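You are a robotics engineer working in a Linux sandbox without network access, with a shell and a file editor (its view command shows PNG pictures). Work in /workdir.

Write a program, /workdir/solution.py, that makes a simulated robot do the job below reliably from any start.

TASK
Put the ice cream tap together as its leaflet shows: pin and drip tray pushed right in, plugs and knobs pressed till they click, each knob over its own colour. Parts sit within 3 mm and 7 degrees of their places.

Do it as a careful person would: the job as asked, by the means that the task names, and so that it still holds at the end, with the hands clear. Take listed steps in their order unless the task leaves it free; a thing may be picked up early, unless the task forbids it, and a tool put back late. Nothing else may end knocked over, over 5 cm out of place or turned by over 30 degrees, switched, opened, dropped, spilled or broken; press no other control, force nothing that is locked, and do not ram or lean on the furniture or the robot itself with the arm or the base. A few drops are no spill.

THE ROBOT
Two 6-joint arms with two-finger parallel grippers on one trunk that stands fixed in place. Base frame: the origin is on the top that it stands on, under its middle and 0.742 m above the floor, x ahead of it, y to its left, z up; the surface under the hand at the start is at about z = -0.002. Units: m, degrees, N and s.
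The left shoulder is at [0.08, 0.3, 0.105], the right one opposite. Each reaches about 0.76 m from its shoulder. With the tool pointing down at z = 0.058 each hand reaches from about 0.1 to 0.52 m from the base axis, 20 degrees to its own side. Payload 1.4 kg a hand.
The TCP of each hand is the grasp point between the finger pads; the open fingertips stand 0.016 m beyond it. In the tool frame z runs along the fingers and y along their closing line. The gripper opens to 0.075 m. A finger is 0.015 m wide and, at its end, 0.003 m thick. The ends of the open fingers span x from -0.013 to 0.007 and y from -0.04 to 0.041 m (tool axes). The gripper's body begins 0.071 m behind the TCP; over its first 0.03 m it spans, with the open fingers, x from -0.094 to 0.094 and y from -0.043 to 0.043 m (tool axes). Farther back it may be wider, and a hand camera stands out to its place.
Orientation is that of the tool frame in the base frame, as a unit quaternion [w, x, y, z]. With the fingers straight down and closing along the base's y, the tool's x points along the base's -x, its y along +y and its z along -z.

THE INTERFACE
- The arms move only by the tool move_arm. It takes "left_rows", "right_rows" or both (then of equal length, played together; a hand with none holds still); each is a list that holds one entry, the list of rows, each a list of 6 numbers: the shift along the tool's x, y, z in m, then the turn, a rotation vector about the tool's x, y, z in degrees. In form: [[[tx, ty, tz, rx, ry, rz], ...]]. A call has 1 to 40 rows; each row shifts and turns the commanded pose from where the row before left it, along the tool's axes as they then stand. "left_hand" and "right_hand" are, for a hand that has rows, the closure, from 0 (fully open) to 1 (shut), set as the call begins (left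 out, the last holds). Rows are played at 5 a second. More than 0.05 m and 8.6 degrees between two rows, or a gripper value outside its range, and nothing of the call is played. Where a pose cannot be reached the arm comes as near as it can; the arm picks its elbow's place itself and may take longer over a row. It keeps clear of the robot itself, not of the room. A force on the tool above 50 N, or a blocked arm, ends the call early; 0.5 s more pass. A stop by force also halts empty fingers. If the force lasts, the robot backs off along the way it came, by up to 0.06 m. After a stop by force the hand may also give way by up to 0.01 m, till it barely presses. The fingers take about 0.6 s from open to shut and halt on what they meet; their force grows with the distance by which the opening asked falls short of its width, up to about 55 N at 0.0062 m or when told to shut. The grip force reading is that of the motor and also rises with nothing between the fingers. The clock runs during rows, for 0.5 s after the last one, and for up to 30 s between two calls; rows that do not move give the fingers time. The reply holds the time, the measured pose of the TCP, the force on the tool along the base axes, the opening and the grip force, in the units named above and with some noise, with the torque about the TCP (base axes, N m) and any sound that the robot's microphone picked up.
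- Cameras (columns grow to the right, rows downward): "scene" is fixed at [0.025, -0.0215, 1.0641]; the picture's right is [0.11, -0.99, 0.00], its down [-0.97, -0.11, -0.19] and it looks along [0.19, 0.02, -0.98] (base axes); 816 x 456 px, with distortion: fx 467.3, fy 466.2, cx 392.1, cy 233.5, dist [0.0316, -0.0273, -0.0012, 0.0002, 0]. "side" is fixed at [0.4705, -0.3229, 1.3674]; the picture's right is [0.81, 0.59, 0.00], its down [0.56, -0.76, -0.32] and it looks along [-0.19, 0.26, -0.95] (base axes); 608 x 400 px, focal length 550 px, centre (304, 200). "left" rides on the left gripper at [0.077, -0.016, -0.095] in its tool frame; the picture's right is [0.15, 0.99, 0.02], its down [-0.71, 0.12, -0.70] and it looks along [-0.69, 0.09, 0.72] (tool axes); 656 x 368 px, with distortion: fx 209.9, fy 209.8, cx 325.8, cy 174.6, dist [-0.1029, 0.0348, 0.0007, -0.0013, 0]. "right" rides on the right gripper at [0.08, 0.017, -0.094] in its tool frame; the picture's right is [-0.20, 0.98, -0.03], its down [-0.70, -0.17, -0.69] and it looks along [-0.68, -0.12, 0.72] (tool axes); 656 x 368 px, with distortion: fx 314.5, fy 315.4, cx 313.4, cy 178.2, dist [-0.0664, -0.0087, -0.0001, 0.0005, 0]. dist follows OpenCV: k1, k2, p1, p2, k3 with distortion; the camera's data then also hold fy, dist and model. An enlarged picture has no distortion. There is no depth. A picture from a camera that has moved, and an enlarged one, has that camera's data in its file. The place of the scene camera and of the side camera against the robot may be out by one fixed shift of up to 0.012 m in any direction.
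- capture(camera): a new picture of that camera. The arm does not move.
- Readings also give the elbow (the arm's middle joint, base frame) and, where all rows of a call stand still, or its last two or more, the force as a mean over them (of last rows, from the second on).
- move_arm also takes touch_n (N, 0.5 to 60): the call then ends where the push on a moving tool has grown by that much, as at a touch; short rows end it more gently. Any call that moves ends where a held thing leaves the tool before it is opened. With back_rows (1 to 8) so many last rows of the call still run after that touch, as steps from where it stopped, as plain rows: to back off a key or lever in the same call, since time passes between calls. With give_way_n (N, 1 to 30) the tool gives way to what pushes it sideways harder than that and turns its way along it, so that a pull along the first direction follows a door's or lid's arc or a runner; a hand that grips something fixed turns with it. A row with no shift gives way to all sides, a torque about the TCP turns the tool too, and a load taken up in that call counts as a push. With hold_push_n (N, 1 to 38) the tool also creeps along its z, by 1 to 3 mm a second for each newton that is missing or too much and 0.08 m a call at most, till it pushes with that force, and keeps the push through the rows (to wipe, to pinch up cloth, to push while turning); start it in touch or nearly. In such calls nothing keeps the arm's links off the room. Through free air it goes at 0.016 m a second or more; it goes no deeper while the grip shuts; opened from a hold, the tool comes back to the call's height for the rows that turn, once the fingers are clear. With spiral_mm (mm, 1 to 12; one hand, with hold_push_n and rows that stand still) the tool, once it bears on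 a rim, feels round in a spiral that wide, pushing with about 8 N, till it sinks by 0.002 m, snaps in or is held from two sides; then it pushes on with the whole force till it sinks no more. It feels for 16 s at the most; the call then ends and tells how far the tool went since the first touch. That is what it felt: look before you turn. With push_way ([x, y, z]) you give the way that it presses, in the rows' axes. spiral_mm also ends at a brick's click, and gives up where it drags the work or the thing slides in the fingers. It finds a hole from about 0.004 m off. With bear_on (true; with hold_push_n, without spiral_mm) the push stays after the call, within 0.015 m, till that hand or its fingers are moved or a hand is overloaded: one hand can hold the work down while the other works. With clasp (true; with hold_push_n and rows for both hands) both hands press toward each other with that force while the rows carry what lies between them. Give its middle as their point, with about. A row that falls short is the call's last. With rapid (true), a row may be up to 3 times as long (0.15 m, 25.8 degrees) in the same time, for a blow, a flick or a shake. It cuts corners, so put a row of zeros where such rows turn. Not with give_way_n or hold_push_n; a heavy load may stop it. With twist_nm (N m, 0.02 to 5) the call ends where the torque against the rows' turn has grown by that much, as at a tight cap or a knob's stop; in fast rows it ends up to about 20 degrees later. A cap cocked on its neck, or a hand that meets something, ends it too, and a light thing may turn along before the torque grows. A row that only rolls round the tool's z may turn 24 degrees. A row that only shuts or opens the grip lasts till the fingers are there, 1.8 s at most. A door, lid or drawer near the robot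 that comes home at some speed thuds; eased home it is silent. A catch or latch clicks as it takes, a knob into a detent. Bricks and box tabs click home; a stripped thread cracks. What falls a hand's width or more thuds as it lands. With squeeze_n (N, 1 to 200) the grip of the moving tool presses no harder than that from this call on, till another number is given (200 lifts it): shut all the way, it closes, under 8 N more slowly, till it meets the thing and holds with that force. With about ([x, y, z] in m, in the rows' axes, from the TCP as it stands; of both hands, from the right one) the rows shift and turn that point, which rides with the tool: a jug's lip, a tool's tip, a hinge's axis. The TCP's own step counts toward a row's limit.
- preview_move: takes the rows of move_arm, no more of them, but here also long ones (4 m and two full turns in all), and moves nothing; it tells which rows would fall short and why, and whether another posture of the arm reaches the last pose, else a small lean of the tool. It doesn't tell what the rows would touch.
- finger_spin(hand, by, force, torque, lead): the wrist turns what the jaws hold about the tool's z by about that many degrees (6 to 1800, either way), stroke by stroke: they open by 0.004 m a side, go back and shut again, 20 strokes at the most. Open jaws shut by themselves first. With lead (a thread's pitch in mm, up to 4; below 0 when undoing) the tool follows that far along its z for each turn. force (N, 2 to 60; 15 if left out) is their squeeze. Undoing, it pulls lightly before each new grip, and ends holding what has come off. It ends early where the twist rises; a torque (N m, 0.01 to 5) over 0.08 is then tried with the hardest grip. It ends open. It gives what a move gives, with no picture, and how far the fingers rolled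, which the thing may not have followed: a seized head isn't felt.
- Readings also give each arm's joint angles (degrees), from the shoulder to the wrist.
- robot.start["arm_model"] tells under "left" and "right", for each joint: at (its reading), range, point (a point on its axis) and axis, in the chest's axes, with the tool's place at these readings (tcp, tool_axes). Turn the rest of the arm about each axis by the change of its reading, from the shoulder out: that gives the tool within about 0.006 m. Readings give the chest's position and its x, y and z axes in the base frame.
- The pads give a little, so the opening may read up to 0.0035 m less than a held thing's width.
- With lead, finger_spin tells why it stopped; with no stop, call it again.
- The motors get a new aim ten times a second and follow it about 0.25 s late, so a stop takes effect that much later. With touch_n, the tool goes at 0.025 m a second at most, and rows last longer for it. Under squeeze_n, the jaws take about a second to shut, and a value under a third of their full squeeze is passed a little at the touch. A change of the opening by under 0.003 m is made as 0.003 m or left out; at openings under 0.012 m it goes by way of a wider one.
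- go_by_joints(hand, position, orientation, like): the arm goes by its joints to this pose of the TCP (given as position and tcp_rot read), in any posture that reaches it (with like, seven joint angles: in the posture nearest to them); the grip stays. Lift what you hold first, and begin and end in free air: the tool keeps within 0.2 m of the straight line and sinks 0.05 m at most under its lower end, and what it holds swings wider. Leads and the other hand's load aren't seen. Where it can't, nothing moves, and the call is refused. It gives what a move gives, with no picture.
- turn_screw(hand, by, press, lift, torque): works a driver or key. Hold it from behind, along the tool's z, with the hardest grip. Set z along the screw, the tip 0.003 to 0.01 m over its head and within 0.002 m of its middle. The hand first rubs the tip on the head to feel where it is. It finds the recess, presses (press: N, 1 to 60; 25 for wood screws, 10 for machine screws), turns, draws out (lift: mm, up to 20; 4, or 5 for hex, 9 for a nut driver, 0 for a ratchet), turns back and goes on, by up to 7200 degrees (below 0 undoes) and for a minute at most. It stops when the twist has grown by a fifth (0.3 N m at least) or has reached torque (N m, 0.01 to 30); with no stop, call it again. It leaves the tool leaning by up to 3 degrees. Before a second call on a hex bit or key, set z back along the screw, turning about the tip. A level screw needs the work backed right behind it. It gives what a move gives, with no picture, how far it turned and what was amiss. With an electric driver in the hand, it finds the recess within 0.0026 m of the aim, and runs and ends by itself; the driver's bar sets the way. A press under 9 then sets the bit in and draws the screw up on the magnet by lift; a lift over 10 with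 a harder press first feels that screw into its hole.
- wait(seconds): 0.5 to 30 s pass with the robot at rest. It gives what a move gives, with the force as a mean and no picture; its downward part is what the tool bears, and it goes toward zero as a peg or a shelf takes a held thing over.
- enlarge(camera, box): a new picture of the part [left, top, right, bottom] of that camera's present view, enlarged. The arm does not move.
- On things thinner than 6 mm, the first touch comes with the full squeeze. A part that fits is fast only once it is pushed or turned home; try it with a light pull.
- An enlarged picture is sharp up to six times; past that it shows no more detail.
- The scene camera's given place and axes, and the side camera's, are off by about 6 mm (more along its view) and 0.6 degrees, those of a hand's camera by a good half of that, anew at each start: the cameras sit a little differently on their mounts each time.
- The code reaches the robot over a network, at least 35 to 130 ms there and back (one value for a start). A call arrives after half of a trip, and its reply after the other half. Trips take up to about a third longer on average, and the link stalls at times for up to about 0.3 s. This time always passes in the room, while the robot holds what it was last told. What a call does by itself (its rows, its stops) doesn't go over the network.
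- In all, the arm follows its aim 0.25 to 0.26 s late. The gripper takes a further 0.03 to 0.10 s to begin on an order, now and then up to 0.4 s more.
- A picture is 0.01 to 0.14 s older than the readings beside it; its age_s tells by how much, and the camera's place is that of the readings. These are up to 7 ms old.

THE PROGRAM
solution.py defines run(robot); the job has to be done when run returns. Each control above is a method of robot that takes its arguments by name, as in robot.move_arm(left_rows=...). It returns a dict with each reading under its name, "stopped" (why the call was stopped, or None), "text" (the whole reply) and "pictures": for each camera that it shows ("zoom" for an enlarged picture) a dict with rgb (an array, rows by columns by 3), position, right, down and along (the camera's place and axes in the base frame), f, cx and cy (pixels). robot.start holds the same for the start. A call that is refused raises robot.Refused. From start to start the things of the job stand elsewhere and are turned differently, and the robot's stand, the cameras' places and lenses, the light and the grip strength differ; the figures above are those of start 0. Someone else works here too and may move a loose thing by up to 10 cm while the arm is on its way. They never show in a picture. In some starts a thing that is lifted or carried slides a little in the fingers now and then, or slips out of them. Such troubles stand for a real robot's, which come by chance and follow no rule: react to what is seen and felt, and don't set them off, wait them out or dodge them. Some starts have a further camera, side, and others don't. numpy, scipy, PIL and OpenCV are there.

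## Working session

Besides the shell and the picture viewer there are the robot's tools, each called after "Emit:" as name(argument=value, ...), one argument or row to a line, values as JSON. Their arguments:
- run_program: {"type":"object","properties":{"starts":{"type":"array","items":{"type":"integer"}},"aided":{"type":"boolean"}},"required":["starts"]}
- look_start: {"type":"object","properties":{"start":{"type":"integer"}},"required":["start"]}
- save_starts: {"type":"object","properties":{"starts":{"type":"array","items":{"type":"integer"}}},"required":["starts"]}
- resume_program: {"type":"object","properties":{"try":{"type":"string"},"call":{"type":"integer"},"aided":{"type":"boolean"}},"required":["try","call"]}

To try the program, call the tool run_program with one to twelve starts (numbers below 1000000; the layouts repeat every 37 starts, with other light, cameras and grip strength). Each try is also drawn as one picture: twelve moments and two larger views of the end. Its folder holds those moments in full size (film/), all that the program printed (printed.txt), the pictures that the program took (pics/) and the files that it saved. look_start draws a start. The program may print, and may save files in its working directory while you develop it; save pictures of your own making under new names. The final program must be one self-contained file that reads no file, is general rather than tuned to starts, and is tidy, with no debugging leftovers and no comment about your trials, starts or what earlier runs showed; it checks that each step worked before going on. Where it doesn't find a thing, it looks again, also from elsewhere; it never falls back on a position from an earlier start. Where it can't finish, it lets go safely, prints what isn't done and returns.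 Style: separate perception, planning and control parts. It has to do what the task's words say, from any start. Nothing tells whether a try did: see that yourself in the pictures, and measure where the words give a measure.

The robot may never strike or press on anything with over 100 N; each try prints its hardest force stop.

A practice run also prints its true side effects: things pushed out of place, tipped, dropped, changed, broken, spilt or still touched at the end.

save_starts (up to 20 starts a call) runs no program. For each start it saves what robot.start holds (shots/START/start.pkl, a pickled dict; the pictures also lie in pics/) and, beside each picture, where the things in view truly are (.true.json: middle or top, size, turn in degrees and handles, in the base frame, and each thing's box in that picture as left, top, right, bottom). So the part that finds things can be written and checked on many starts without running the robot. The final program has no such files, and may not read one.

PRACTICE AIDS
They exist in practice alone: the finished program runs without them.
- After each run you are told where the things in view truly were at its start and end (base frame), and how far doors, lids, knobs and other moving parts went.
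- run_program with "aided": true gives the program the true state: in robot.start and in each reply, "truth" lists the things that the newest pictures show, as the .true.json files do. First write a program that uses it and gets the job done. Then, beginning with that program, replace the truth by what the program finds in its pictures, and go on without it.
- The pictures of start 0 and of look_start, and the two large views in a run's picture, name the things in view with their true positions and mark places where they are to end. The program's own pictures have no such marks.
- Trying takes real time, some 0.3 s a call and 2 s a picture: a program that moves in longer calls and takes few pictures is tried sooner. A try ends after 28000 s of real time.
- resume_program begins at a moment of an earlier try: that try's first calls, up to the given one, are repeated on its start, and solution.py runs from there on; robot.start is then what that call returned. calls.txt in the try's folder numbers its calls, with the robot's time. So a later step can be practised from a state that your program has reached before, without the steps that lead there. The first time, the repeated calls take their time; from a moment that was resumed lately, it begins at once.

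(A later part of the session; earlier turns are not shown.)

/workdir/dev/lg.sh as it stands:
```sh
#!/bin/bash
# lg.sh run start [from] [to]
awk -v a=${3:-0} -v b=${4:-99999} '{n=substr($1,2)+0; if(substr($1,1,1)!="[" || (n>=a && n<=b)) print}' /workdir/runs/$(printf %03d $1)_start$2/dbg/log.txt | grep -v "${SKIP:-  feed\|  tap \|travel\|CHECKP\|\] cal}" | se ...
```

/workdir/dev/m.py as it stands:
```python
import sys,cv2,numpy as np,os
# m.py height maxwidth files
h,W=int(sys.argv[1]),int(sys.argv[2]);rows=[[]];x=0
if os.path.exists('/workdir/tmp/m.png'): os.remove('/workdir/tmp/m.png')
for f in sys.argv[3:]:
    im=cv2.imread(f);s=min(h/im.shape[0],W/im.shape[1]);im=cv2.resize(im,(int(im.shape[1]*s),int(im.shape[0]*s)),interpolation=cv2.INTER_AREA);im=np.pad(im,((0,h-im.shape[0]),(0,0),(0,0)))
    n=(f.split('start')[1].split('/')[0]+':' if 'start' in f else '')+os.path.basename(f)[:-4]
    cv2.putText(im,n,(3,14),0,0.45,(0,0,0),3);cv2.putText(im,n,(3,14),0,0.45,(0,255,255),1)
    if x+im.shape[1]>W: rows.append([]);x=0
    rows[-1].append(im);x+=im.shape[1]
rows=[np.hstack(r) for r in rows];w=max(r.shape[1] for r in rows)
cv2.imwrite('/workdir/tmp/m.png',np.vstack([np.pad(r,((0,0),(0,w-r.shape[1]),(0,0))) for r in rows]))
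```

Emit:
run_program(
  starts=[0,2,5,7,9],
)

```text
start 0: the program ran to its end; ended at 1243 s after 835 calls; force stops 0; side effects: none; picture: runs/015_start0/film.png
truly, at the start (base frame, m): draw valve middle [0.157, 0.192, 0.041], turned -23.0 degrees; draw lever middle [0.191, 0.241, 0.03], turned 77.0 degrees; draw valve middle [0.434, 0.16, 0.041], turned 148.0 degrees; draw lever middle [0.126, -0.024, 0.03], turned -4.0 degrees; draw valve middle [0.331, -0.132, 0.041], turned 38.0 degrees; draw lever middle [0.505, -0.099, 0.03], turned -20.0 degrees; pivot pin middle [0.385, -0.19, 0.005], turned -172.0 degrees; drip tray middle [0.228, 0.001, 0.008], turned -73.0 degrees; lever knob middle [0.44, 0.299, 0.015], turned 136.0 degrees; lever knob middle [0.286, 0.232, 0.011], turned 29.0 degrees; lever knob middle [0.248, 0.164, 0.011], turned 163.0 degrees; bleed plug middle [0.197, -0.158, 0.017], turned 73.0 degrees; bleed plug middle [0.37, 0.171, 0.008], turned -67.0 degrees; spindle nut middle [0.287, 0.335, 0.009], turned 130.0 degrees; sump filter middle [0.356, 0.428, 0.026], turned 149.0 degrees; pump roller middle [0.301, -0.432, 0.055], turned 138.0 degrees
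truly, at the end (base frame, m): draw valve middle [0.38, 0.022, 0.102], turned -138.0 degrees; draw lever middle [0.355, 0.019, 0.142], turned -82.0 degrees; draw valve middle [0.373, 0.076, 0.102], turned -127.0 degrees; draw lever middle [0.348, 0.072, 0.142], turned -83.0 degrees; draw valve middle [0.387, -0.031, 0.102], turned -19.0 degrees; draw lever middle [0.361, -0.034, 0.142], turned -83.0 degrees; pivot pin middle [0.349, 0.004, 0.12], turned -83.0 degrees; drip tray middle [0.228, 0.001, 0.008], turned -73.0 degrees; lever knob middle [0.44, 0.299, 0.015], turned 136.0 degrees; lever knob middle [0.286, 0.232, 0.011], turned 29.0 degrees; lever knob middle [0.248, 0.164, 0.011], turned 163.0 degrees; bleed plug middle [0.426, -0.026, 0.108], turned 83.0 degrees; bleed plug middle [0.412, 0.081, 0.108], turned 97.0 degrees; thumb nut middle [0.242, -0.41, 0.1], turned -42.0 degrees; pump cover middle [0.286, -0.449, 0.074], turned -42.0 degrees; thumb nut middle [0.33, -0.488, 0.1], turned -42.0 degrees
Setback: the lever does not go in
Setback: the tap is not where it was
Setback: the tap is not in sight

start 2: the program ran to its end; ended at 1174 s after 691 calls; force stops 0; side effects: none; picture: runs/015_start2/film.png
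truly, at the start (base frame, m): draw valve middle [0.161, 0.088, 0.033], turned 163.0 degrees; draw lever middle [0.366, -0.194, 0.023], turned -79.0 degrees; draw valve middle [0.425, -0.192, 0.033], turned 36.0 degrees; draw lever middle [0.13, -0.167, 0.023], turned 35.0 degrees; draw valve middle [0.399, 0.167, 0.033], turned 121.0 degrees; draw lever middle [0.471, 0.059, 0.023], turned -56.0 degrees; pivot pin middle [0.365, -0.243, -0.003], turned -179.0 degrees; drip tray middle [0.146, -0.024, 0.001], turned 177.0 degrees; lever knob middle [0.195, 0.165, 0.003], turned -149.0 degrees; lever knob middle [0.369, 0.206, 0.003], turned -123.0 degrees; lever knob middle [0.342, 0.148, 0.003], turned 159.0 degrees; bleed plug middle [0.155, 0.244, 0.001], turned 155.0 degrees; bleed plug middle [0.237, 0.256, 0.001], turned 37.0 degrees; sump filter middle [0.399, 0.311, 0.021], turned 89.0 degrees; spindle nut middle [0.332, 0.284, 0.0], turned 62.0 degrees; rinse jet middle [0.415, 0.411, 0.0], turned 146.0 degrees
truly, at the end (base frame, m): draw valve middle [0.371, -0.038, 0.095], turned 81.0 degrees; draw lever middle [0.366, -0.194, 0.023], turned -79.0 degrees; draw valve middle [0.372, -0.092, 0.095], turned 21.0 degrees; draw lever middle [0.346, -0.039, 0.136], turned -89.0 degrees; draw valve middle [0.371, 0.017, 0.095], turned 180.0 degrees; draw lever middle [0.345, 0.016, 0.136], turned -90.0 degrees; pivot pin middle [0.365, -0.243, -0.003], turned -179.0 degrees; drip tray middle [0.146, -0.024, 0.001], turned 177.0 degrees; lever knob middle [0.195, 0.165, 0.003], turned -149.0 degrees; lever knob middle [0.369, 0.206, 0.003], turned -123.0 degrees; lever knob middle [0.342, 0.148, 0.003], turned 159.0 degrees; bleed plug middle [0.412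, -0.092, 0.102], turned 179.0 degrees; bleed plug middle [0.41, 0.017, 0.102], turned 68.0 degrees; thumb nut middle [0.218, -0.424, 0.09], turned -54.0 degrees; pump cover middle [0.251, -0.471, 0.065], turned -54.0 degrees; thumb nut middle [0.285, -0.518, 0.09], turned -54.0 degrees
Setback: the plug cannot be brought to its seat
Setback: a part is not in sight
Setback: a part is not in sight

start 5: the program ran to its end; ended at 1091 s after 831 calls; force stops 0; side effects: none; picture: runs/015_start5/film.png
truly, at the start (base frame, m): draw valve middle [0.268, 0.063, 0.039], turned -87.0 degrees; draw lever middle [0.177, 0.086, 0.029], turned -148.0 degrees; draw valve middle [0.418, -0.158, 0.039], turned -15.0 degrees; draw lever middle [0.46, 0.198, 0.029], turned -114.0 degrees; draw valve middle [0.511, 0.0, 0.039], turned -75.0 degrees; draw lever middle [0.367, 0.129, 0.029], turned -28.0 degrees; pivot pin middle [0.419, -0.242, 0.004], turned -162.0 degrees; drip tray middle [0.271, -0.089, 0.008], turned -78.0 degrees; lever knob middle [0.28, 0.118, 0.01], turned -168.0 degrees; lever knob middle [0.31, 0.156, 0.01], turned -49.0 degrees; lever knob middle [0.454, 0.14, 0.01], turned -131.0 degrees; bleed plug middle [0.243, 0.157, 0.008], turned -11.0 degrees; bleed plug middle [0.389, 0.248, 0.008], turned -32.0 degrees; sump filter middle [0.365, 0.316, 0.024], turned 131.0 degrees; thumb nut middle [0.391, -0.424, 0.101], turned -74.0 degrees; pump roller middle [0.339, -0.316, 0.01], turned 97.0 degrees
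truly, at the end (base frame, m): draw valve middle [0.4, -0.046, 0.098], turned -109.0 degrees; draw lever middle [0.372, 0.004, 0.137], turned -87.0 degrees; draw valve middle [0.396, 0.006, 0.098], turned -94.0 degrees; draw lever middle [0.369, 0.056, 0.137], turned -85.0 degrees; draw valve middle [0.392, 0.058, 0.098], turned 15.0 degrees; draw lever middle [0.375, -0.047, 0.137], turned -87.0 degrees; pivot pin middle [0.367, -0.027, 0.116], turned -86.0 degrees; drip tray middle [0.271, -0.089, 0.008], turned -78.0 degrees; lever knob middle [0.28, 0.118, 0.01], turned -168.0 degrees; lever knob middle [0.31, 0.156, 0.01], turned -49.0 degrees; lever knob middle [0.454, 0.14, 0.01], turned -131.0 degrees; bleed plug middle [0.437, -0.043, 0.104], turned -177.0 degrees; bleed plug middle [0.43, 0.061, 0.104], turned 58.0 degrees; thumb nut middle [0.391, -0.424, 0.101], turned -74.0 degrees; pump cover middle [0.408, -0.482, 0.075], turned -74.0 degrees; roller retainer middle [0.413, -0.48, 0.076], turned -74.0 degrees
Setback: the tap is not where it was
Setback: the tap is not in sight
Setback: the tap is not in sight

start 7: the program ran to its end; ended at 953 s after 482 calls; force stops 0; side effects: none; picture: runs/015_start7/film.png
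truly, at the start (base frame, m): draw valve middle [0.129, -0.004, 0.043], turned -144.0 degrees; draw lever middle [0.2, 0.015, 0.031], turned 111.0 degrees; draw valve middle [0.15, -0.068, 0.043], turned -97.0 degrees; draw lever middle [0.381, -0.384, 0.031], turned -70.0 degrees; draw valve middle [0.131, -0.148, 0.043], turned -176.0 degrees; draw lever middle [0.324, 0.089, 0.031], turned -40.0 degrees; pivot pin middle [0.439, -0.314, 0.004], turned -174.0 degrees; drip tray middle [0.253, -0.128, 0.008], turned -80.0 degrees; lever knob middle [0.453, 0.119, 0.01], turned -30.0 degrees; lever knob middle [0.431, 0.072, 0.01], turned -103.0 degrees; lever knob middle [0.355, 0.026, 0.01], turned -89.0 degrees; bleed plug middle [0.27, 0.103, 0.008], turned 82.0 degrees; bleed plug middle [0.403, 0.197, 0.008], turned -25.0 degrees; sump filter middle [0.438, 0.25, 0.025], turned 61.0 degrees; rinse jet middle [0.359, 0.333, 0.006], turned 102.0 degrees; rinse jet middle [0.316, 0.293, 0.006], turned 62.0 degrees
truly, at the end (base frame, m): draw valve middle [0.435, -0.172, 0.11], turned 96.0 degrees; draw lever middle [0.2, 0.015, 0.031], turned 111.0 degrees; draw valve middle [0.423, -0.114, 0.11], turned -152.0 degrees; draw lever middle [0.381, -0.384, 0.031], turned -70.0 degrees; draw valve middle [0.412, -0.055, 0.11], turned 173.0 degrees; draw lever middle [0.324, 0.089, 0.031], turned -40.0 degrees; pivot pin middle [0.439, -0.314, 0.004], turned -174.0 degrees; drip tray middle [0.253, -0.128, 0.008], turned -80.0 degrees; lever knob middle [0.453, 0.119, 0.01], turned -30.0 degrees; lever knob middle [0.431, 0.072, 0.01], turned -103.0 degrees; lever knob middle [0.355, 0.026, 0.01], turned -89.0 degrees; bleed plug middle [0.454, -0.047, 0.117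], turned 103.0 degrees; bleed plug middle [0.403, 0.197, 0.008], turned -25.0 degrees; thumb nut middle [0.332, -0.498, 0.098], turned -46.0 degrees; pump cover middle [0.373, -0.541, 0.072], turned -46.0 degrees; rinse arm middle [0.307, 0.372, 0.008], turned -170.0 degrees
Setback: the plug cannot be brought to its seat
Setback: the plug cannot be brought to its seat
Setback: the plug cannot be brought to its seat

start 9: the program ran to its end; ended at 704 s after 386 calls; force stops 0; side effects: none; picture: runs/015_start9/film.png
truly, at the start (base frame, m): draw valve middle [0.193, 0.127, 0.039], turned -1.0 degrees; draw lever middle [0.26, -0.187, 0.028], turned 61.0 degrees; draw valve middle [0.477, 0.285, 0.039], turned -156.0 degrees; draw lever middle [0.516, -0.073, 0.028], turned -33.0 degrees; draw valve middle [0.295, 0.226, 0.039], turned 172.0 degrees; draw lever middle [0.259, 0.027, 0.028], turned 64.0 degrees; pivot pin middle [0.396, -0.213, 0.003], turned -178.0 degrees; drip tray middle [0.139, -0.038, 0.006], turned 71.0 degrees; lever knob middle [0.252, 0.191, 0.009], turned -40.0 degrees; lever knob middle [0.266, 0.102, 0.013], turned 125.0 degrees; lever knob middle [0.389, 0.202, 0.009], turned 47.0 degrees; bleed plug middle [0.231, 0.294, 0.007], turned 102.0 degrees; bleed plug middle [0.378, 0.154, 0.007], turned 165.0 degrees; thumb nut middle [0.317, -0.366, 0.097], turned -86.0 degrees; sump filter middle [0.4, 0.384, 0.026], turned 91.0 degrees; pump roller middle [0.344, -0.423, 0.053], turned 94.0 degrees
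truly, at the end (base frame, m): draw valve middle [0.405, -0.051, 0.102], turned -78.0 degrees; draw lever middle [0.26, -0.187, 0.028], turned 61.0 degrees; draw valve middle [0.402, 0.004, 0.102], turned -152.0 degrees; draw lever middle [0.516, -0.073, 0.028], turned -33.0 degrees; draw valve middle [0.399, 0.06, 0.102], turned 166.0 degrees; draw lever middle [0.259, 0.027, 0.028], turned 64.0 degrees; pivot pin middle [0.396, -0.213, 0.003], turned -178.0 degrees; drip tray middle [0.139, -0.038, 0.006], turned 71.0 degrees; lever knob middle [0.252, 0.191, 0.009], turned -40.0 degrees; lever knob middle [0.266, 0.102, 0.013], turned 125.0 degrees; lever knob middle [0.389, 0.202, 0.009], turned 47.0 degrees; bleed plug middle [0.44, 0.061, 0.108], turned 81.0 degrees; bleed plug middle [0.378, 0.154, 0.007], turned 165.0 degrees; thumb nut middle [0.317, -0.366, 0.097], turned -86.0 degrees; thumb nut middle [0.326, -0.483, 0.097], turned -86.0 degrees; pump cover middle [0.321, -0.425, 0.071], turned -86.0 degrees
Setback: the plug cannot be brought to its seat
Setback: the plug cannot be brought to its seat
Setback: the plug cannot be brought to its seat
```

```bash
cd /workdir; grep -n "transfer\|SETBACK" runs/015_start0/dbg/log.txt | cut -c1-130; echo; grep "transfer\|SETBACK\|END" runs/015_start5/dbg/log.txt | cut -c1-130
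```

```text
52:[56 128s] transfer valve [  0.  -55.   62.6] right 1.0 lean 30 False
96:[105 211s] transfer valve [ 0.   0.  62.6] right 1.3 lean 40 False
160:[177 306s] transfer valve [ 0.  55.  62.6] left 1.2 lean 40 False
210:[231 374s] transfer plug [ 40.  -55.   92.3] right 1.4 lean 30 False
262:[293 457s] transfer plug [40.  55.  92.3] left 2.8 lean -50 False
314:[355 544s] transfer lever [-33.  -55.  114.6] right 1.3 lean 30 False
409:[454 653s] SETBACK the lever does not go in
455:[521 790s] transfer lever [-33.  -55.  114.6] right 0.8 lean 30 False
517:[589 887s] transfer lever [-33.    0.  114.6] left 2.2 lean -15 False
556:[635 952s] transfer lever [-33.   55.  114.6] right 0.9 lean 30 False
595:[682 1019s] transfer pin [-33.    74.85 124.4 ] right 3.5 lean -80 False
679:[790 1152s] SETBACK the tap is not where it was
710:[833 1240s] SETBACK the tap is not in sight

[68 174s] transfer valve [ 0.  55.  62.6] left 2.8 lean 50 False
[118 237s] transfer valve [ 0.   0.  62.6] right 1.3 lean 40 False
[167 295s] transfer valve [  0.  -55.   62.6] right 1.0 lean 30 False
[215 344s] transfer plug [ 40.  -55.   92.3] right 4.6 lean 60 False
[334 471s] transfer plug [40.  55.  92.3] left 7.3 lean -80 [ 0.076 -0.121  0.003]
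[363 514s] transfer plug [40.  55.  92.3] left 2.6 lean 70 False
[434 605s] transfer lever [-33.  -55.  114.6] left 1.5 lean 45 False
[480 664s] transfer lever [-33.    0.  114.6] left 1.2 lean 30 False
[533 720s] transfer lever [-33.   55.  114.6] left 1.0 lean 30 False
[579 768s] transfer pin [-33.    74.85 124.4 ] right 4.2 lean -80 False
[746 932s] SETBACK the tap is not where it was
[789 1015s] SETBACK the tap is not in sight
[829 1088s] SETBACK the tap is not in sight
[831 1091s] END real 1297 cpu 108 pics 215
```

```bash
cd /workdir && W=130 SKIP="  tap \|travel\|CHECKP\|\] cal" dev/lg.sh 15 0 355 455; ls runs/015_start0/dbg/0{3[6-9],4[0-5]}*.jpg | xargs -n1 basename | tr '\n' ' '
```

```text
[355 544s] seated 0.58 69 [0.395 0.349 0.476]
[355 544s] transfer lever [-33. -55. 114.6] right 1.3 lean 30 False
[358 552s] recognise lever 0.76 0 [0.505 -0.109 0.009] (0.74, ([3. , 2.3, 0.6, 0. , 0.1, -1.4]))
[361 558s] feed 12.0 reached 12.8 push 1.8 behind 12.7 off [0. 1.5 -0. -0. -0.2 -0.2]
[362 559s] feed 24.0 reached 27.0 push 1.3 behind 10.6 off [0.8 1.3 -0.3 -0.2 0.3 0.2]
[363 560s] feed 34.0 reached 35.5 push 0.7 behind 10.7 off [0.8 0.2 -0.4 -0.2 0.3 0.1]
[364 561s] feed 40.0 reached 42.5 push 0.3 behind 8.8 off [0. 0.3 -0. 0. -0.2 -0. ]
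[366 564s] picked lever miss 0.7 width 10.8
[369 567s] held 0.74 123 [-0.3 0.2 0.9 0. 0.1 0.1]
[377 584s] held 0.68 182 [0.1 0.3 0. 0.2 -0.2 -0.2]
[377 584s] offset [38.759 7.221 0.572]
[383 592s] settled 1.7
[385 592s] held 0.69 175 [0. 0. -0.2 0.1 0.3 0.2]
[385 592s] offset [31.454 1.135 0.412]
[386 594s] feed 2.0 reached 0.6 push 3.6 behind 5.8 off [0.2 -0.7 0.6 -0. -0. -0. ]
[387 595s] feed 3.9 reached 2.1 push 4.9 behind 6.1 off [0.5 -0.5 1.1 0.1 0. -0.2]
[388 596s] feed 5.9 reached 4.9 push 5.8 behind 5.3 off [0.4 0.2 0.7 0.1 0.4 -0.2]
[389 597s] feed 8.4 reached 5.4 push 6.7 behind 10.3 off [0.4 0.4 0.5 0.6 0.8 -0.4]
[390 598s] feed 11.3 reached 5.7 push 1.6 behind 10.4 off [0.3 -0.2 0.6 -0. 0.9 -0.5]
[391 599s] feed 14.7 reached 6.0 push 8.1 behind 18.4 off [0.5 -0.3 1. -0. 1. -0.5]
[394 600s] held 0.74 171 [0.3 0.2 -0.3 0.2 -0.2 0.4]
[394 600s] offset [25.012 1.262 0.907]
[398 603s] held 0.7 176 [-0.5 -0.6 0.5 -0.2 0. -0.4]
[398 603s] offset [31.908 2.43 0.891]
[403 610s] settled 0.9
[405 610s] held 0.68 175 [0.2 0.3 -0.2 -0.2 0.2 0.1]
[405 610s] offset [29.8 1.042 0.489]
[406 611s] feed 2.0 reached 0.5 push 5.0 behind 4.0 off [0.6 0.2 0.9 -0.1 0.2 0.1]
[407 612s] feed 3.9 reached 3.6 push 5.6 behind 3.9 off [0.5 1.1 0.2 -0.2 0.1 -0. ]
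[408 614s] feed 5.9 reached 4.6 push 4.8 behind 5.2 off [0. 0.6 -0.3 -0.1 -0. -0. ]
[409 615s] feed 8.4 reached 5.1 push 6.2 behind 8.9 off [0.3 0.2 0.3 -0.2 0.6 -0.4]
[410 616s] feed 11.3 reached 5.5 push 7.4 behind 13.0 off [0.3 0.4 0.2 0.1 1.1 -0.5]
[411 617s] feed 14.7 reached 5.7 push 5.7 behind 14.3 off [0.6 0.1 0.9 0.3 1.1 -0.6]
[412 618s] feed 18.7 reached 6.0 push 4.3 behind 19.9 off [0.5 0.3 0.8 0.1 1.1 -0.7]
[415 619s] held 0.73 171 [0.2 0.1 -0.1 0.3 -0.4 0.2]
[415 619s] offset [25.223 1.339 1.128]
[419 622s] held 0.67 176 [-0.3 -0.3 0.3 0. 0.2 -0.1]
[419 622s] offset [32.431 0.608 1.315]
[420 624s] settled 0.6
[422 624s] held 0.7 174 [-0. -0. 0.1 -0. 0.1 0.3]
[422 624s] offset [29.844 0.846 0.416]
[423 626s] feed 2.0 reached 1.8 push 4.4 behind 4.9 off [-0.2 -1.2 0.3 0.2 0. 0.4]
[424 627s] feed 3.9 reached 4.1 push 4.2 behind 3.7 off [0.4 0.5 0.5 0. -0. 0.2]
[425 628s] feed 5.9 reached 5.2 push 3.8 behind 2.5 off [0.4 0.8 0.2 -0. 0.1 -0.3]
[426 629s] feed 8.4 reached 5.8 push 5.3 behind 6.2 off [0.4 0.9 0.2 -0.1 0.8 -0.5]
[427 630s] feed 11.3 reached 6.0 push 6.8 behind 10.7 off [0.5 0.8 0.4 -0.2 0.9 -0.5]
[428 631s] feed 14.7 reached 6.3 push 7.9 behind 15.6 off [0.4 0.4 0.5 -0. 1. -0.5]
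[429 632s] feed 18.7 reached 6.6 push 7.5 behind 21.2 off [0.5 0.4 0.6 -0. 1. -0.5]
[432 634s] held 0.73 169 [0.1 0.3 -0.3 0. 0.4 0.2]
[432 634s] offset [25.233 2.534 1.657]
[436 637s] held 0.71 177 [-0.2 -0.1 0.2 0. -0.3 -0.5]
[436 637s] offset [33.543 0.748 1.522]
[437 639s] settled 0.7
[439 639s] held 0.71 174 [0.2 -0.1 0. -0.1 0.2 0. ]
[439 639s] offset [30.433 0.33 0.568]
[440 641s] feed 2.0 reached 1.6 push 1.1 behind 3.4 off [0.1 0.4 -0. 0.1 0.1 -0.1]
[441 642s] feed 3.9 reached 2.9 push 3.9 behind 4.2 off [0.6 0.1 1. 0.2 0.2 -0. ]
[442 643s] feed 5.9 reached 4.9 push 4.3 behind 5.2 off [0.3 0.7 0.1 0.1 0.2 -0.1]
[443 644s] feed 8.4 reached 5.4 push 4.1 behind 8.3 off [0.2 0.4 0.1 -0.1 0.6 -0.4]
[444 645s] feed 11.3 reached 5.7 push 5.4 behind 12.9 off [0.3 0.3 0.4 -0.1 0.8 -0.4]
[445 646s] feed 14.7 reached 6.2 push 6.4 behind 17.6 off [0.4 0.1 0.6 -0. 0.9 -0.7]
[446 647s] feed 18.7 reached 6.4 push 8.6 behind 23.2 off [0.6 -0.1 1. -0. 1.1 -0.6]
[449 649s] held 0.73 169 [0.3 0.4 -0.4 0.1 -0.1 0.3]
[449 649s] offset [24.979 2.161 1.229]
[453 652s] held 0.7 177 [-0.4 -0.4 0.4 0. -0.2 -0.4]
[453 652s] offset [32.685 0.932 0.98 ]
[454 653s] SETBACK the lever does not go in
0369_held.jpg 0377_held.jpg 0385_held.jpg 0394_held.jpg 0398_held.jpg 0405_held.jpg 0415_held.jpg 0419_held.jpg 0422_held.jpg 0432_held.jpg 0436_held.jpg 0439_held.jpg 0449_held.jpg 0453_held.jpg 
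```

```bash
cd /workdir && python3 dev/m.py 420 1500 runs/015_start0/dbg/0449_held.jpg runs/015_start0/dbg/0439_held.jpg; W=130 SKIP="  tap \|travel\|CHECKP\|\] cal" dev/lg.sh 15 0 540 636
```

```text
[544 847s] settled 0.7
[546 847s] held 0.75 172 [-0.1 -0.2 0.2 0.1 -0.1 0.2]
[546 847s] offset [28.562 0.767 0.2 ]
[547 850s] feed 2.0 reached 1.2 push 4.2 behind 0.6 off [-0.1 -0. -0.1 -0.1 -0.1 0.1]
[548 851s] feed 3.9 reached 3.6 push 2.8 behind 0.9 off [-0. 0.5 -0.4 -0.1 0.1 -0.3]
[549 852s] feed 5.9 reached 4.5 push 4.2 behind 6.0 off [-0.1 0.6 -0.6 -0.1 0.2 -0.1]
[550 853s] feed 8.4 reached 5.2 push 4.9 behind 8.9 off [0.2 0.1 0.4 -0.2 0.6 -0.3]
[551 854s] feed 11.3 reached 5.4 push 6.5 behind 13.1 off [0.6 0.5 0.7 0.1 1. -0.7]
[552 855s] feed 14.8 reached 5.6 push 6.5 behind 18.1 off [0.7 0.5 0.9 0.1 1. -0.7]
[555 856s] held 0.78 170 [-0.1 0.1 -0.1 -0. 0.2 0.2]
[555 856s] offset [25.12 1.21 1.466]
[559 859s] held 0.75 174 [-0.6 -0.4 0.6 -0. 0.1 -0.2]
[559 859s] offset [30.869 2.268 1.519]
[564 866s] settled 0.8
[566 866s] held 0.75 173 [0.4 0.2 -0.4 -0.2 0.2 0.2]
[566 866s] offset [29.71 1.941 0.521]
[567 868s] settled 0.3
[569 868s] held 0.76 172 [0.1 0.1 -0.3 0.1 -0.2 -0. ]
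[569 868s] offset [29.586 0.982 0.168]
[570 869s] feed 2.0 reached 1.3 push 1.0 behind 2.1 off [0.6 1.3 0.4 -0.2 -0. -0.1]
[571 870s] feed 3.9 reached 2.4 push 3.1 behind 3.4 off [0.3 -0.3 0.8 -0.1 0.1 -0. ]
[572 872s] feed 5.9 reached 7.8 push 2.0 behind 1.9 off [-0.5 -0.1 -0.9 -0.2 -0.2 -0. ]
[573 873s] feed 8.4 reached 8.5 push 2.5 behind 1.8 off [0.3 0.2 0.5 0.3 0.1 -0.1]
[574 874s] feed 11.3 reached 9.6 push 2.2 behind 3.7 off [0.2 0.1 0.4 0.1 0.1 -0. ]
[575 875s] feed 14.8 reached 13.7 push 3.2 behind 4.8 off [0.4 -0. 0.8 0.1 0.1 0.1]
[576 876s] feed 18.7 reached 19.2 push 2.3 behind 4.3 off [0.1 0. 0.2 -0. 0. 0.1]
[577 877s] feed 23.6 reached 24.8 push 2.1 behind 1.8 off [-0.3 -0.2 -0.5 -0.2 -0.1 -0.2]
[578 878s] feed 29.0 reached 28.1 push 3.1 behind 2.7 off [-0.1 -0.1 -0.1 -0.1 0.1 -0.1]
[579 879s] feed 29.0 reached 29.6 push 3.7 behind 2.8 off [0.1 0.3 -0. 0. -0.2 0. ]
[582 880s] held 0.8 104 [-0.1 0. 0.1 0.2 0.1 -0. ]
[582 880s] offset [-0.791 0.962 0.186]
[589 887s] seated 0.74 161 [-0.364 0.947 0.249]
[589 887s] transfer lever [-33. 0. 114.6] left 2.2 lean -15 False
[592 894s] recognise lever 0.66 0 [0.204 0.24 0.009] (0.66, ([2.5, -0.4, 0.1, -0. , -0.1, -0.8]))
[595 899s] feed 12.0 reached 12.4 push 2.3 behind 4.7 off [0.7 -0.1 0.2 -0.1 0.3 -0.1]
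[596 900s] feed 24.0 reached 24.6 push 1.4 behind 4.3 off [0.1 -0.1 0. 0.1 0.2 0.4]
[597 901s] feed 34.0 reached 33.4 push 1.7 behind 5.0 off [0.5 0.5 0.1 -0. -0. 0.1]
[598 902s] feed 40.0 reached 40.0 push 2.5 behind 5.1 off [0.2 0.1 0. -0. -0. 0.1]
[599 904s] picked lever miss 0.2 width 10.8
[602 907s] held 0.66 112 [0.3 -0.1 -0.2 -0.2 1.1 0.6]
[610 928s] held 0.61 168 [0.7 0. -1.1 0. -0.3 -0.1]
[610 928s] offset [40.839 6.139 0.62 ]
[613 932s] settled 0.7
[615 932s] held 0.62 175 [-0.2 0.1 -0.3 -0.1 -0. 0. ]
[615 932s] offset [30.544 0.632 0.28 ]
[616 934s] feed 2.0 reached 0.6 push 1.2 behind 2.6 off [-0.1 0.5 0.3 -0.1 0. 0.1]
[617 935s] feed 3.9 reached 4.0 push 0.4 behind 1.3 off [-0.1 -0.4 0.2 0.1 -0. 0.1]
[618 936s] feed 5.9 reached 6.7 push 0.2 behind 0.6 off [-0. -0.7 0.1 0.1 0. -0.1]
[619 937s] feed 8.4 reached 8.0 push -0.6 behind -0.4 off [-0.1 0.6 0.4 0. -0.2 -0.1]
[620 938s] feed 11.3 reached 10.9 push -0.0 behind 1.8 off [-0. -0. 0. 0. -0.1 -0.1]
[621 940s] feed 14.7 reached 14.1 push 1.3 behind 2.5 off [-0. -0.5 0.1 0.1 -0.1 -0.1]
[622 940s] feed 18.7 reached 18.7 push -0.3 behind 2.5 off [-0. 0.2 0.2 0.1 -0. -0.1]
[623 942s] feed 23.6 reached 23.9 push -1.1 behind 0.6 off [-0. 0.5 0.1 -0.2 -0. 0.2]
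[624 943s] feed 29.0 reached 28.2 push 1.2 behind 0.4 off [-0.1 -0.3 0.3 -0.1 -0.2 -0. ]
[625 944s] feed 29.0 reached 29.6 push 0.3 behind 0.5 off [-0. -0. 0.1 0.2 -0.2 0.1]
[628 945s] held 0.62 115 [0.1 -0. 0.1 0. 0.2 0.5]
[628 945s] offset [-0.624 0.411 0.553]
[635 952s] seated 0.62 174 [-0.353 0.195 0.814]
[635 952s] transfer lever [-33. 55. 114.6] right 0.9 lean 30 False
```

View /workdir/tmp/m.png

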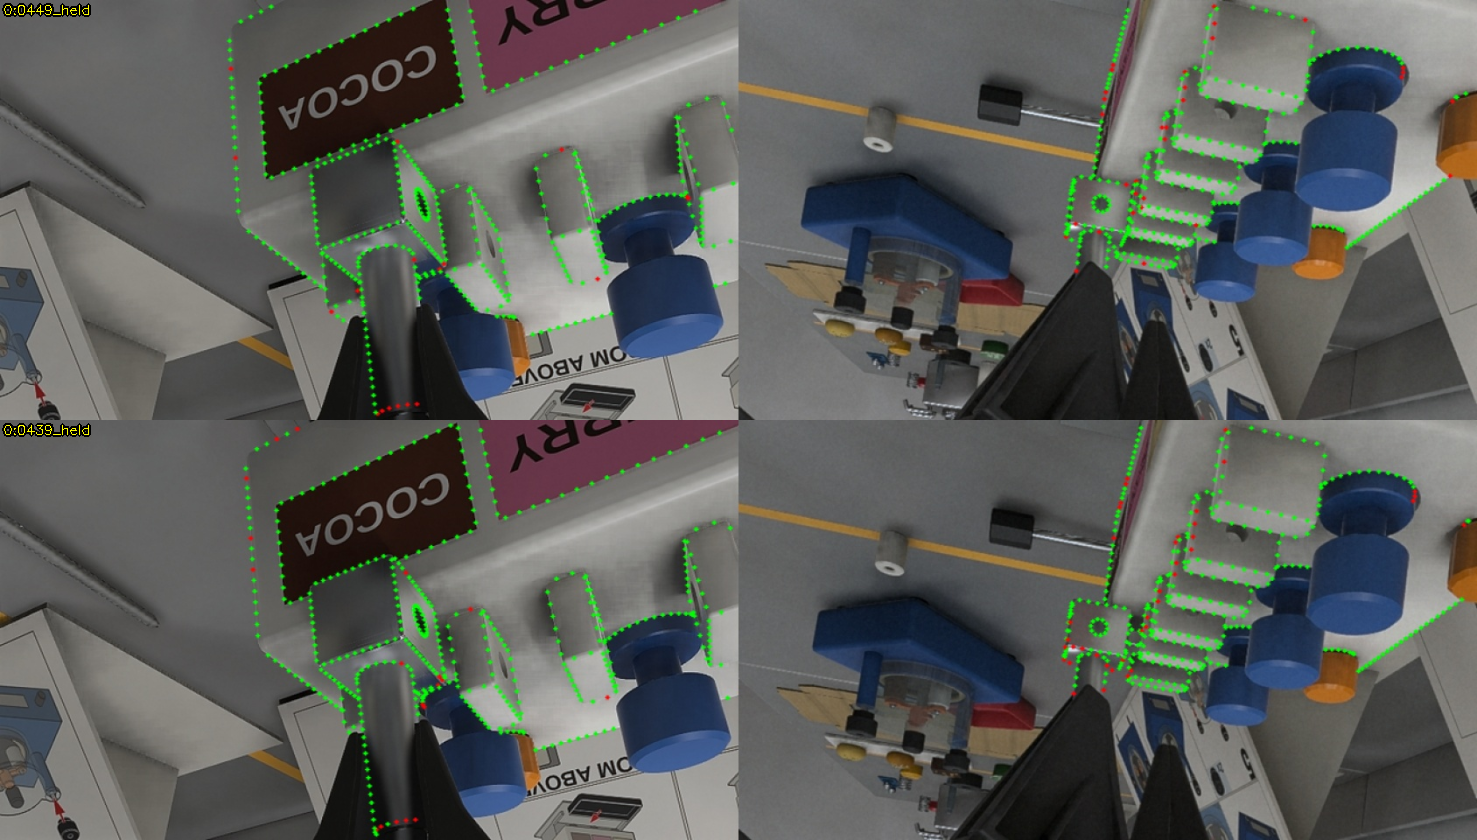

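```bash
cd /workdir && W=120 SKIP="travel\|CHECKP\|\] cal" dev/lg.sh 15 0 683 791 | cut -d' ' -f1,3- ; ls runs/015_start0/dbg/07*.jpg runs/015_start5/dbg/0[67]*.jpg | xargs -n1 basename | tr '\n' ' '
```

```text
[686 recognise pin 0.78 0 [0.318 -0.204 0.007] (0.78, ([-0.1, -1.4, -0.2, -0.2, -0.1, -0. ]))
[688 feed 12.0 reached 10.9 push 3.1 behind 3.9 off [-3.5 0.8 0.4 0. -0.5 -0. ]
[689 feed 24.0 reached 25.0 push 1.7 behind 4.1 off [0.5 0.4 -0.1 -0.2 0.4 -0.2]
[690 feed 34.0 reached 37.0 push 2.0 behind 2.6 off [0.8 -0.9 -0.1 0.1 0.4 -0.1]
[691 feed 40.0 reached 41.0 push 2.2 behind 3.6 off [0.3 0.7 -0. 0.1 0.2 -0. ]
[692 picked pin miss 1.3 width 17.3
[695 held 0.64 55 [0.3 0.1 0.6 0. -0.3 0. ]
[701 tap left 0.69 201 [-0.5 -0.3 -0.4 0.1 -0.2 -0.2]
[701 held 0.59 154 [-0.1 0. -0.5 0.1 0.4 0.1]
[701 offset [162.745 11.199 0.275]
[708 settled 1.0
[710 tap left 0.7 200 [0.2 -0.4 -0.1 -0.1 -0. -0.1]
[710 held 0.59 149 [0.6 -0. -0. -0. -0.1 -0.1]
[710 offset [154.257 0.699 0.112]
[711 feed 2.0 reached 1.4 push 0.9 behind 1.7 off [-0. 0.6 -0.2 -0.1 -0. 0.1]
[712 feed 3.9 reached 3.9 push 0.7 behind 1.8 off [-0.1 -0. -0.9 0.1 -0.3 0.1]
[713 feed 5.9 reached 5.5 push 0.5 behind -0.5 off [0.5 -0.3 2.7 -0.5 0.4 0.1]
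[714 feed 8.3 reached 6.5 push 0.5 behind 1.9 off [0.4 -0.6 2.6 -0.4 0.3 0.1]
[715 feed 11.3 reached 10.2 push 0.4 behind 2.7 off [0.2 -0.3 1.3 -0.3 0.2 0.1]
[716 feed 14.7 reached 16.0 push -0.2 behind 1.3 off [0. -0.2 0.2 -0. -0.1 -0.1]
[717 feed 18.7 reached 17.4 push -0.2 behind -0.2 off [-0.3 -0.6 -1.5 0.5 0.6 -0.2]
[718 feed 23.6 reached 22.0 push 0.9 behind 1.7 off [0.1 -0.1 0.8 -0.1 0.3 -0. ]
[719 feed 28.5 reached 28.9 push 0.6 behind 1.5 off [0.2 -0.2 0.9 -0.2 0.1 -0. ]
[720 feed 33.4 reached 32.2 push -0.0 behind 2.7 off [0. -0.4 0.2 0. -0.2 0. ]
[721 feed 38.3 reached 37.8 push 0.8 behind 0.8 off [0.2 0.2 1.1 -0.2 0.2 0.1]
[722 feed 43.2 reached 44.3 push 0.1 behind 0.9 off [0.2 0.2 1.1 -0.2 0.1 0.1]
[723 feed 48.1 reached 48.1 push 0.6 behind 1.0 off [0. 0.2 0.1 0. 0.1 0.1]
[724 feed 53.0 reached 53.2 push 0.7 behind 0.8 off [0.2 -0.7 1.1 -0.1 0.1 0.1]
[725 feed 57.9 reached 57.4 push 0.2 behind 1.3 off [0. -0.2 0.2 -0.1 -0. -0. ]
[726 feed 62.8 reached 63.2 push 1.9 behind 1.1 off [0.2 -0.1 1.2 -0. -0. 0.1]
[727 feed 67.8 reached 67.7 push 0.3 behind -0.9 off [0.1 -1. 0.6 -0.1 0.1 -0. ]
[728 feed 72.7 reached 73.0 push 0.0 behind 0.2 off [0.1 -0.3 0.4 0. -0. -0.1]
[729 feed 77.6 reached 76.5 push 1.0 behind 1.2 off [0.2 0.1 0.9 -0.2 0. 0.1]
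[730 feed 82.5 reached 82.8 push 1.2 behind -0.3 off [0.2 -0.2 0.9 -0. 0.2 -0. ]
[731 feed 87.4 reached 87.3 push 1.3 behind 0.7 off [0.2 0.4 1. -0.1 0.1 0.1]
[732 feed 92.3 reached 92.7 push -0.2 behind 0.3 off [0. -0.7 0.1 -0.1 0.1 -0.1]
[733 feed 97.2 reached 95.8 push 2.0 behind 2.1 off [0. -0.6 0.2 -0.2 0. -0.1]
[734 feed 102.1 reached 101.7 push 1.8 behind 1.0 off [0.1 -0.1 0.6 -0. 0.3 0.3]
[735 feed 107.0 reached 107.2 push 3.0 behind 2.0 off [0.1 -0.8 0.4 0.1 0.1 -0.2]
[736 feed 112.0 reached 112.1 push 2.1 behind 1.2 off [0.1 -0.1 0.5 -0.2 0.1 -0.1]
[737 feed 116.9 reached 115.4 push 0.9 behind 3.1 off [0.2 0.4 1.2 -0.2 0. 0.4]
[738 feed 121.8 reached 123.0 push 1.3 behind 0.1 off [0.1 -0.5 0.7 0. 0.4 -0.1]
[739 feed 126.7 reached 126.1 push 2.1 behind 1.5 off [0.2 -0.8 0.9 -0. 0.3 -0.2]
[740 feed 126.7 reached 126.4 push -0.3 behind 1.6 off [-0. -0.3 -0.3 -0. -0.1 0.1]
[743 tap right 0.72 109 [-0.2 -0.7 0.1 -0.1 -0.2 -0.1]
[743 tap left 0.73 350 [-0. -0.3 0.1 -0. 0. 0. ]
[743 held 0.63 71 [-0.3 0. 0. -0. -0.1 -0.1]
[743 offset [25.267 0.407 0.078]
[750 tap right 0.69 162 [-0.2 -0.6 0.2 0. -0.1 0.1]
[750 tap left 0.73 350 [0. -0.1 0. -0. -0. 0. ]
[750 seated 0.66 106 [25.591 0.829 0.694]
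[756 tap right 0.78 104 [0.6 0.9 0. -0. 0. 0.3]
[756 tap left 0.72 201 [-0.1 -0.4 -0.1 -0. -0.1 -0.1]
[756 seated 0.7 115 [25.456 0.809 0.623]
[760 feed 3.0 reached 2.4 push -0.0 behind 0.6 off [-0.2 -0.8 0.2 0.3 -0. 0. ]
[761 feed 6.0 reached 5.7 push 1.5 behind 1.4 off [0.5 1.2 -0.4 -0.2 -0.1 -0.5]
[762 feed 9.0 reached 8.4 push 1.6 behind 1.9 off [-0.1 -0.1 0.1 0. -0.1 0. ]
[763 feed 12.0 reached 12.3 push 0.6 behind 1.6 off [-0.7 -0.2 0.5 0.2 -0.1 0.2]
[764 feed 15.0 reached 14.9 push -0.2 behind 1.6 off [-0.3 0.1 0.2 -0.1 -0.1 0.1]
[765 feed 18.0 reached 15.3 push 1.3 behind 4.3 off [0.5 1.1 -0.3 -0.5 -0.2 0.2]
[766 feed 21.0 reached 15.9 push 3.8 behind 8.1 off [-2.9 2. 2. -0.6 -0.3 0.5]
[767 feed 24.0 reached 16.3 push 4.2 behind 11.8 off [-1.7 2.9 1.2 -0.4 -0.8 0.1]
[768 press 6 [-2.8 -5.2 0.3] [-3.1 15.8 -1.6] [0.2 -0.6 -0.2]
[769 press 12 [-2.2 -9.4 -0.6] [-3.9 16.6 -0.6] [0.6 -0.3 0. ]
[774 tap right 0.72 113 [-0.1 0.5 0.2 0. -0.1 0.1]
[774 tap left 0.73 199 [0.4 0.1 0.1 0. -0.1 -0.1]
[774 seated 0.53 101 [16.285 0.522 0.447]
[778 feed 3.0 reached 1.8 push -0.6 behind 2.0 off [-1. 0.1 0.7 -0.1 -0. 0.4]
[779 feed 6.0 reached 6.0 push 0.4 behind 2.0 off [-0.4 -0.7 0.3 0.2 0. 0.2]
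[780 feed 9.0 reached 6.2 push 1.8 behind 4.7 off [1.1 2.6 -0.8 -0.6 -0.1 -0.2]
[781 feed 12.0 reached 6.9 push 5.0 behind 8.5 off [0.7 2. -0.5 -0.7 -0.2 0. ]
[782 press 6 [-2.6 -4.9 -1.3] [-2.5 6.8 2.1] [-0.1 -0. -0.2]
[783 press 12 [-1.3 -9. -1.4] [-3.7 7.5 1.9] [0.4 0.3 -0.1]
[784 press 18 [2. -14.6 -1. ] [-3.7 9.6 2.9] [0.4 0.6 -0.2]
[785 press 24 [1.9 0.6 0. ] [-24.6 46.2 24.8] [3.8 8.9 -2. ]
[790 tap right 0.1 122 [-0.4 -0.9 0.7 0.3 -0.1 0.5]
[790 tap left 0.17 203 [0.5 1.1 -0. -0.2 -0. 0.1]
[790 SETBACK the tap is not where it was
0701_held.jpg 0710_held.jpg 0743_held.jpg 0750_seated.jpg 0756_seated.jpg 0774_seated.jpg 0608_held.jpg 0611_held.jpg 0622_held.jpg 0627_held.jpg 0632_held.jpg 0635_held.jpg 0641_held.jpg 0646_held.jpg 0657_held.jpg 0662_held.jpg 0667_held.jpg 0700_held.jpg 0707_seated.jpg 0713_seated.jpg 0732_seated.jpg 
```

```bash
cd /workdir && grep "\] cal" runs/015_start{0,5}/dbg/log.txt | cut -c1-100; W=120 SKIP="travel\|CHECKP\|\] cal\|  tap \|settled\|\] held" dev/lg.sh 15 5 611 747 | cut -d' ' -f1,3- | awk '{ if ($2=="feed" && $9<4.0) next; print }'; python3 dev/m.py 420 1500 runs/015_start0/dbg/0774_seated.jpg runs/015_start5/dbg/0732_seated.jpg
```

```text
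runs/015_start0/dbg/log.txt:[56 128s] cal [ 0.391  0.015 -0.004  0.177  0.986] [-0.5  0.1 -0.  -0.8 
runs/015_start0/dbg/log.txt:[521 790s] cal [ 0.391  0.016 -0.003  0.181  0.983] [-0.4  0.3  0.3 -0.9
runs/015_start5/dbg/log.txt:[56 117s] cal [ 0.421 -0.022 -0.004  0.261  0.95 ] [ 0.5 -0.4 -0.3 -0.4 
[611 offset [153.692 1.457 0.37 ]
[616 feed 10.9 reached 6.4 push 2.8 behind 6.9 off [0. 2. 0.2 -0.3 1. 0.2]
[617 feed 14.3 reached 7.4 push 2.9 behind 11.0 off [0.1 0.3 0.3 0. 1. 0.3]
[618 feed 18.1 reached 8.2 push 3.8 behind 16.2 off [0.1 0.1 0.4 0. 1.2 0.3]
[619 feed 22.8 reached 13.3 push 3.6 behind 18.8 off [0.2 0. 0.9 -0. 0.9 0.1]
[622 offset [141.631 4.578 1.383]
[627 offset [157.931 3.578 0.933]
[632 offset [154.246 3.152 1.32 ]
[635 offset [152.231 4.155 1.768]
[641 offset [153.949 1.505 0.587]
[646 offset [154.491 2.342 0.896]
[651 feed 10.9 reached 5.9 push 2.0 behind 7.4 off [-0.2 -0.1 -0.7 0. 0.8 0.2]
[652 feed 14.3 reached 7.3 push 2.2 behind 11.2 off [-0.1 -0. -0.3 -0. 1.3 0.1]
[653 feed 18.1 reached 8.8 push 0.6 behind 15.3 off [0.1 0. 0.4 0.1 1.1 0.2]
[654 feed 22.8 reached 10.7 push 3.3 behind 20.6 off [0.2 0.3 0.7 -0. 1.3 0.3]
[657 offset [143.52 6.97 2.155]
[662 offset [157.054 6.821 1.455]
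[667 offset [153.644 0.763 0.721]
[672 feed 10.9 reached 5.7 push -0.4 behind 7.2 off [-0.3 -1.3 -1.3 0.5 0.8 0.1]
[673 feed 14.3 reached 6.0 push 1.4 behind 11.4 off [-0.3 -1.2 -1.3 0.3 1.2 0.1]
[674 feed 18.1 reached 9.8 push 1.6 behind 13.4 off [0.4 0.1 1.6 -0.2 1.1 0. ]
[675 feed 22.8 reached 16.5 push 0.8 behind 14.3 off [0.5 0.2 2. -0.2 0.6 0.4]
[676 feed 27.6 reached 22.6 push 0.4 behind 14.6 off [0.6 -0.3 2.4 0.1 -0. 0.3]
[677 feed 32.3 reached 26.2 push 0.5 behind 7.0 off [-0.3 -2.1 -1.4 0.4 1.6 -0.7]
[678 feed 37.1 reached 32.6 push -0.2 behind 7.7 off [0.2 1.2 0.9 -0.2 0.6 0.6]
[681 feed 51.3 reached 46.6 push -0.6 behind 4.9 off [-0.1 -0. -0.3 0.2 1.1 0.2]
[682 feed 56.1 reached 49.1 push -0.4 behind 9.4 off [-0.1 -0.2 -0.2 0.1 1. 0.2]
[683 feed 60.8 reached 54.5 push 1.1 behind 11.1 off [0.2 -0.2 0.9 0. 0.4 -0. ]
[684 feed 65.6 reached 60.0 push -0.8 behind 5.8 off [0.2 -0.7 0.6 0.1 0.5 -0.1]
[685 feed 70.3 reached 65.4 push 1.0 behind 5.9 off [0.1 -0.2 0.5 0.1 0.8 0.2]
[686 feed 75.1 reached 70.7 push -0.9 behind 7.8 off [0.1 -0.4 0.2 0.1 0.8 0. ]
[687 feed 79.8 reached 75.1 push -0.9 behind 10.4 off [-0. 0.1 -0.2 0.1 0.8 0.2]
[688 feed 84.6 reached 81.7 push 0.5 behind 11.6 off [0.2 -0.5 0.7 0.2 0.3 0.1]
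[689 feed 89.3 reached 86.1 push 0.6 behind 5.7 off [-0.1 -1.1 -0.3 0.2 0.7 -0. ]
[690 feed 94.1 reached 90.8 push 0.0 behind 8.4 off [-0.2 -0.7 -0.8 0.2 0.9 0.1]
[691 feed 98.8 reached 95.1 push 0.1 behind 11.4 off [-0. -0.2 -0.1 0.2 0.7 0.2]
[692 feed 103.6 reached 102.0 push 1.3 behind 11.6 off [0.1 0.2 0.5 -0. 0.4 0.3]
[693 feed 108.3 reached 106.3 push -0.1 behind 6.0 off [-0. -0.2 -0.1 0.3 0.7 0. ]
[694 feed 113.1 reached 110.8 push 1.2 behind 8.2 off [0. -0.4 0.1 0.1 0.5 0. ]
[695 feed 117.8 reached 116.7 push 0.4 behind 6.5 off [0. -0.7 0.1 0. 0.7 0. ]
[696 feed 122.6 reached 119.7 push 1.2 behind 9.5 off [-0.2 -0.2 -0.7 0.2 0.8 0.1]
[697 feed 122.6 reached 121.6 push 0.7 behind 10.5 off [0. -0.2 0. 0.1 0.5 0.2]
[700 offset [26.28 1.946 0.2 ]
[707 seated 0.59 90 [26.565 2.311 0.793]
[713 seated 0.58 104 [26.61 2.093 0.823]
[723 feed 21.0 reached 16.5 push 3.7 behind 7.2 off [-1. 1.6 0.7 -0.6 -0.4 -0.2]
[724 feed 24.0 reached 17.1 push 3.7 behind 11.1 off [-1.8 0.4 1.2 -0.1 -1.1 -0.1]
[725 feed 27.0 reached 17.3 push 4.7 behind 15.0 off [-1.6 0.2 1.1 -0.1 -1.1 -0.2]
[726 press 6 [-1.9 -4.4 1.9] [-4.7 16.5 -1.6] [0.1 -0.9 -0.3]
[727 press 12 [1.6 -8.4 0.4] [-6. 17.2 0.8] [0.5 -0.4 -0.1]
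[732 seated 0.53 91 [16.072 1.767 0.525]
[738 press 6 [2.8 -6.8 -0.9] [-2.2 7.1 -1. ] [0.2 0.4 0.3]
[739 press 12 [6.8 -12.3 0.6] [-2.3 7.8 -0.8] [0.2 0.5 0.3]
[740 press 18 [6.2 -9.9 -0.3] [-16.1 27.2 3.9] [2.3 4.1 1. ]
[741 press 24 [6.6 -3.6 1.1] [-34.8 66.1 14.2] [3.2 8.5 0.5]
[746 SETBACK the tap is not where it was
```

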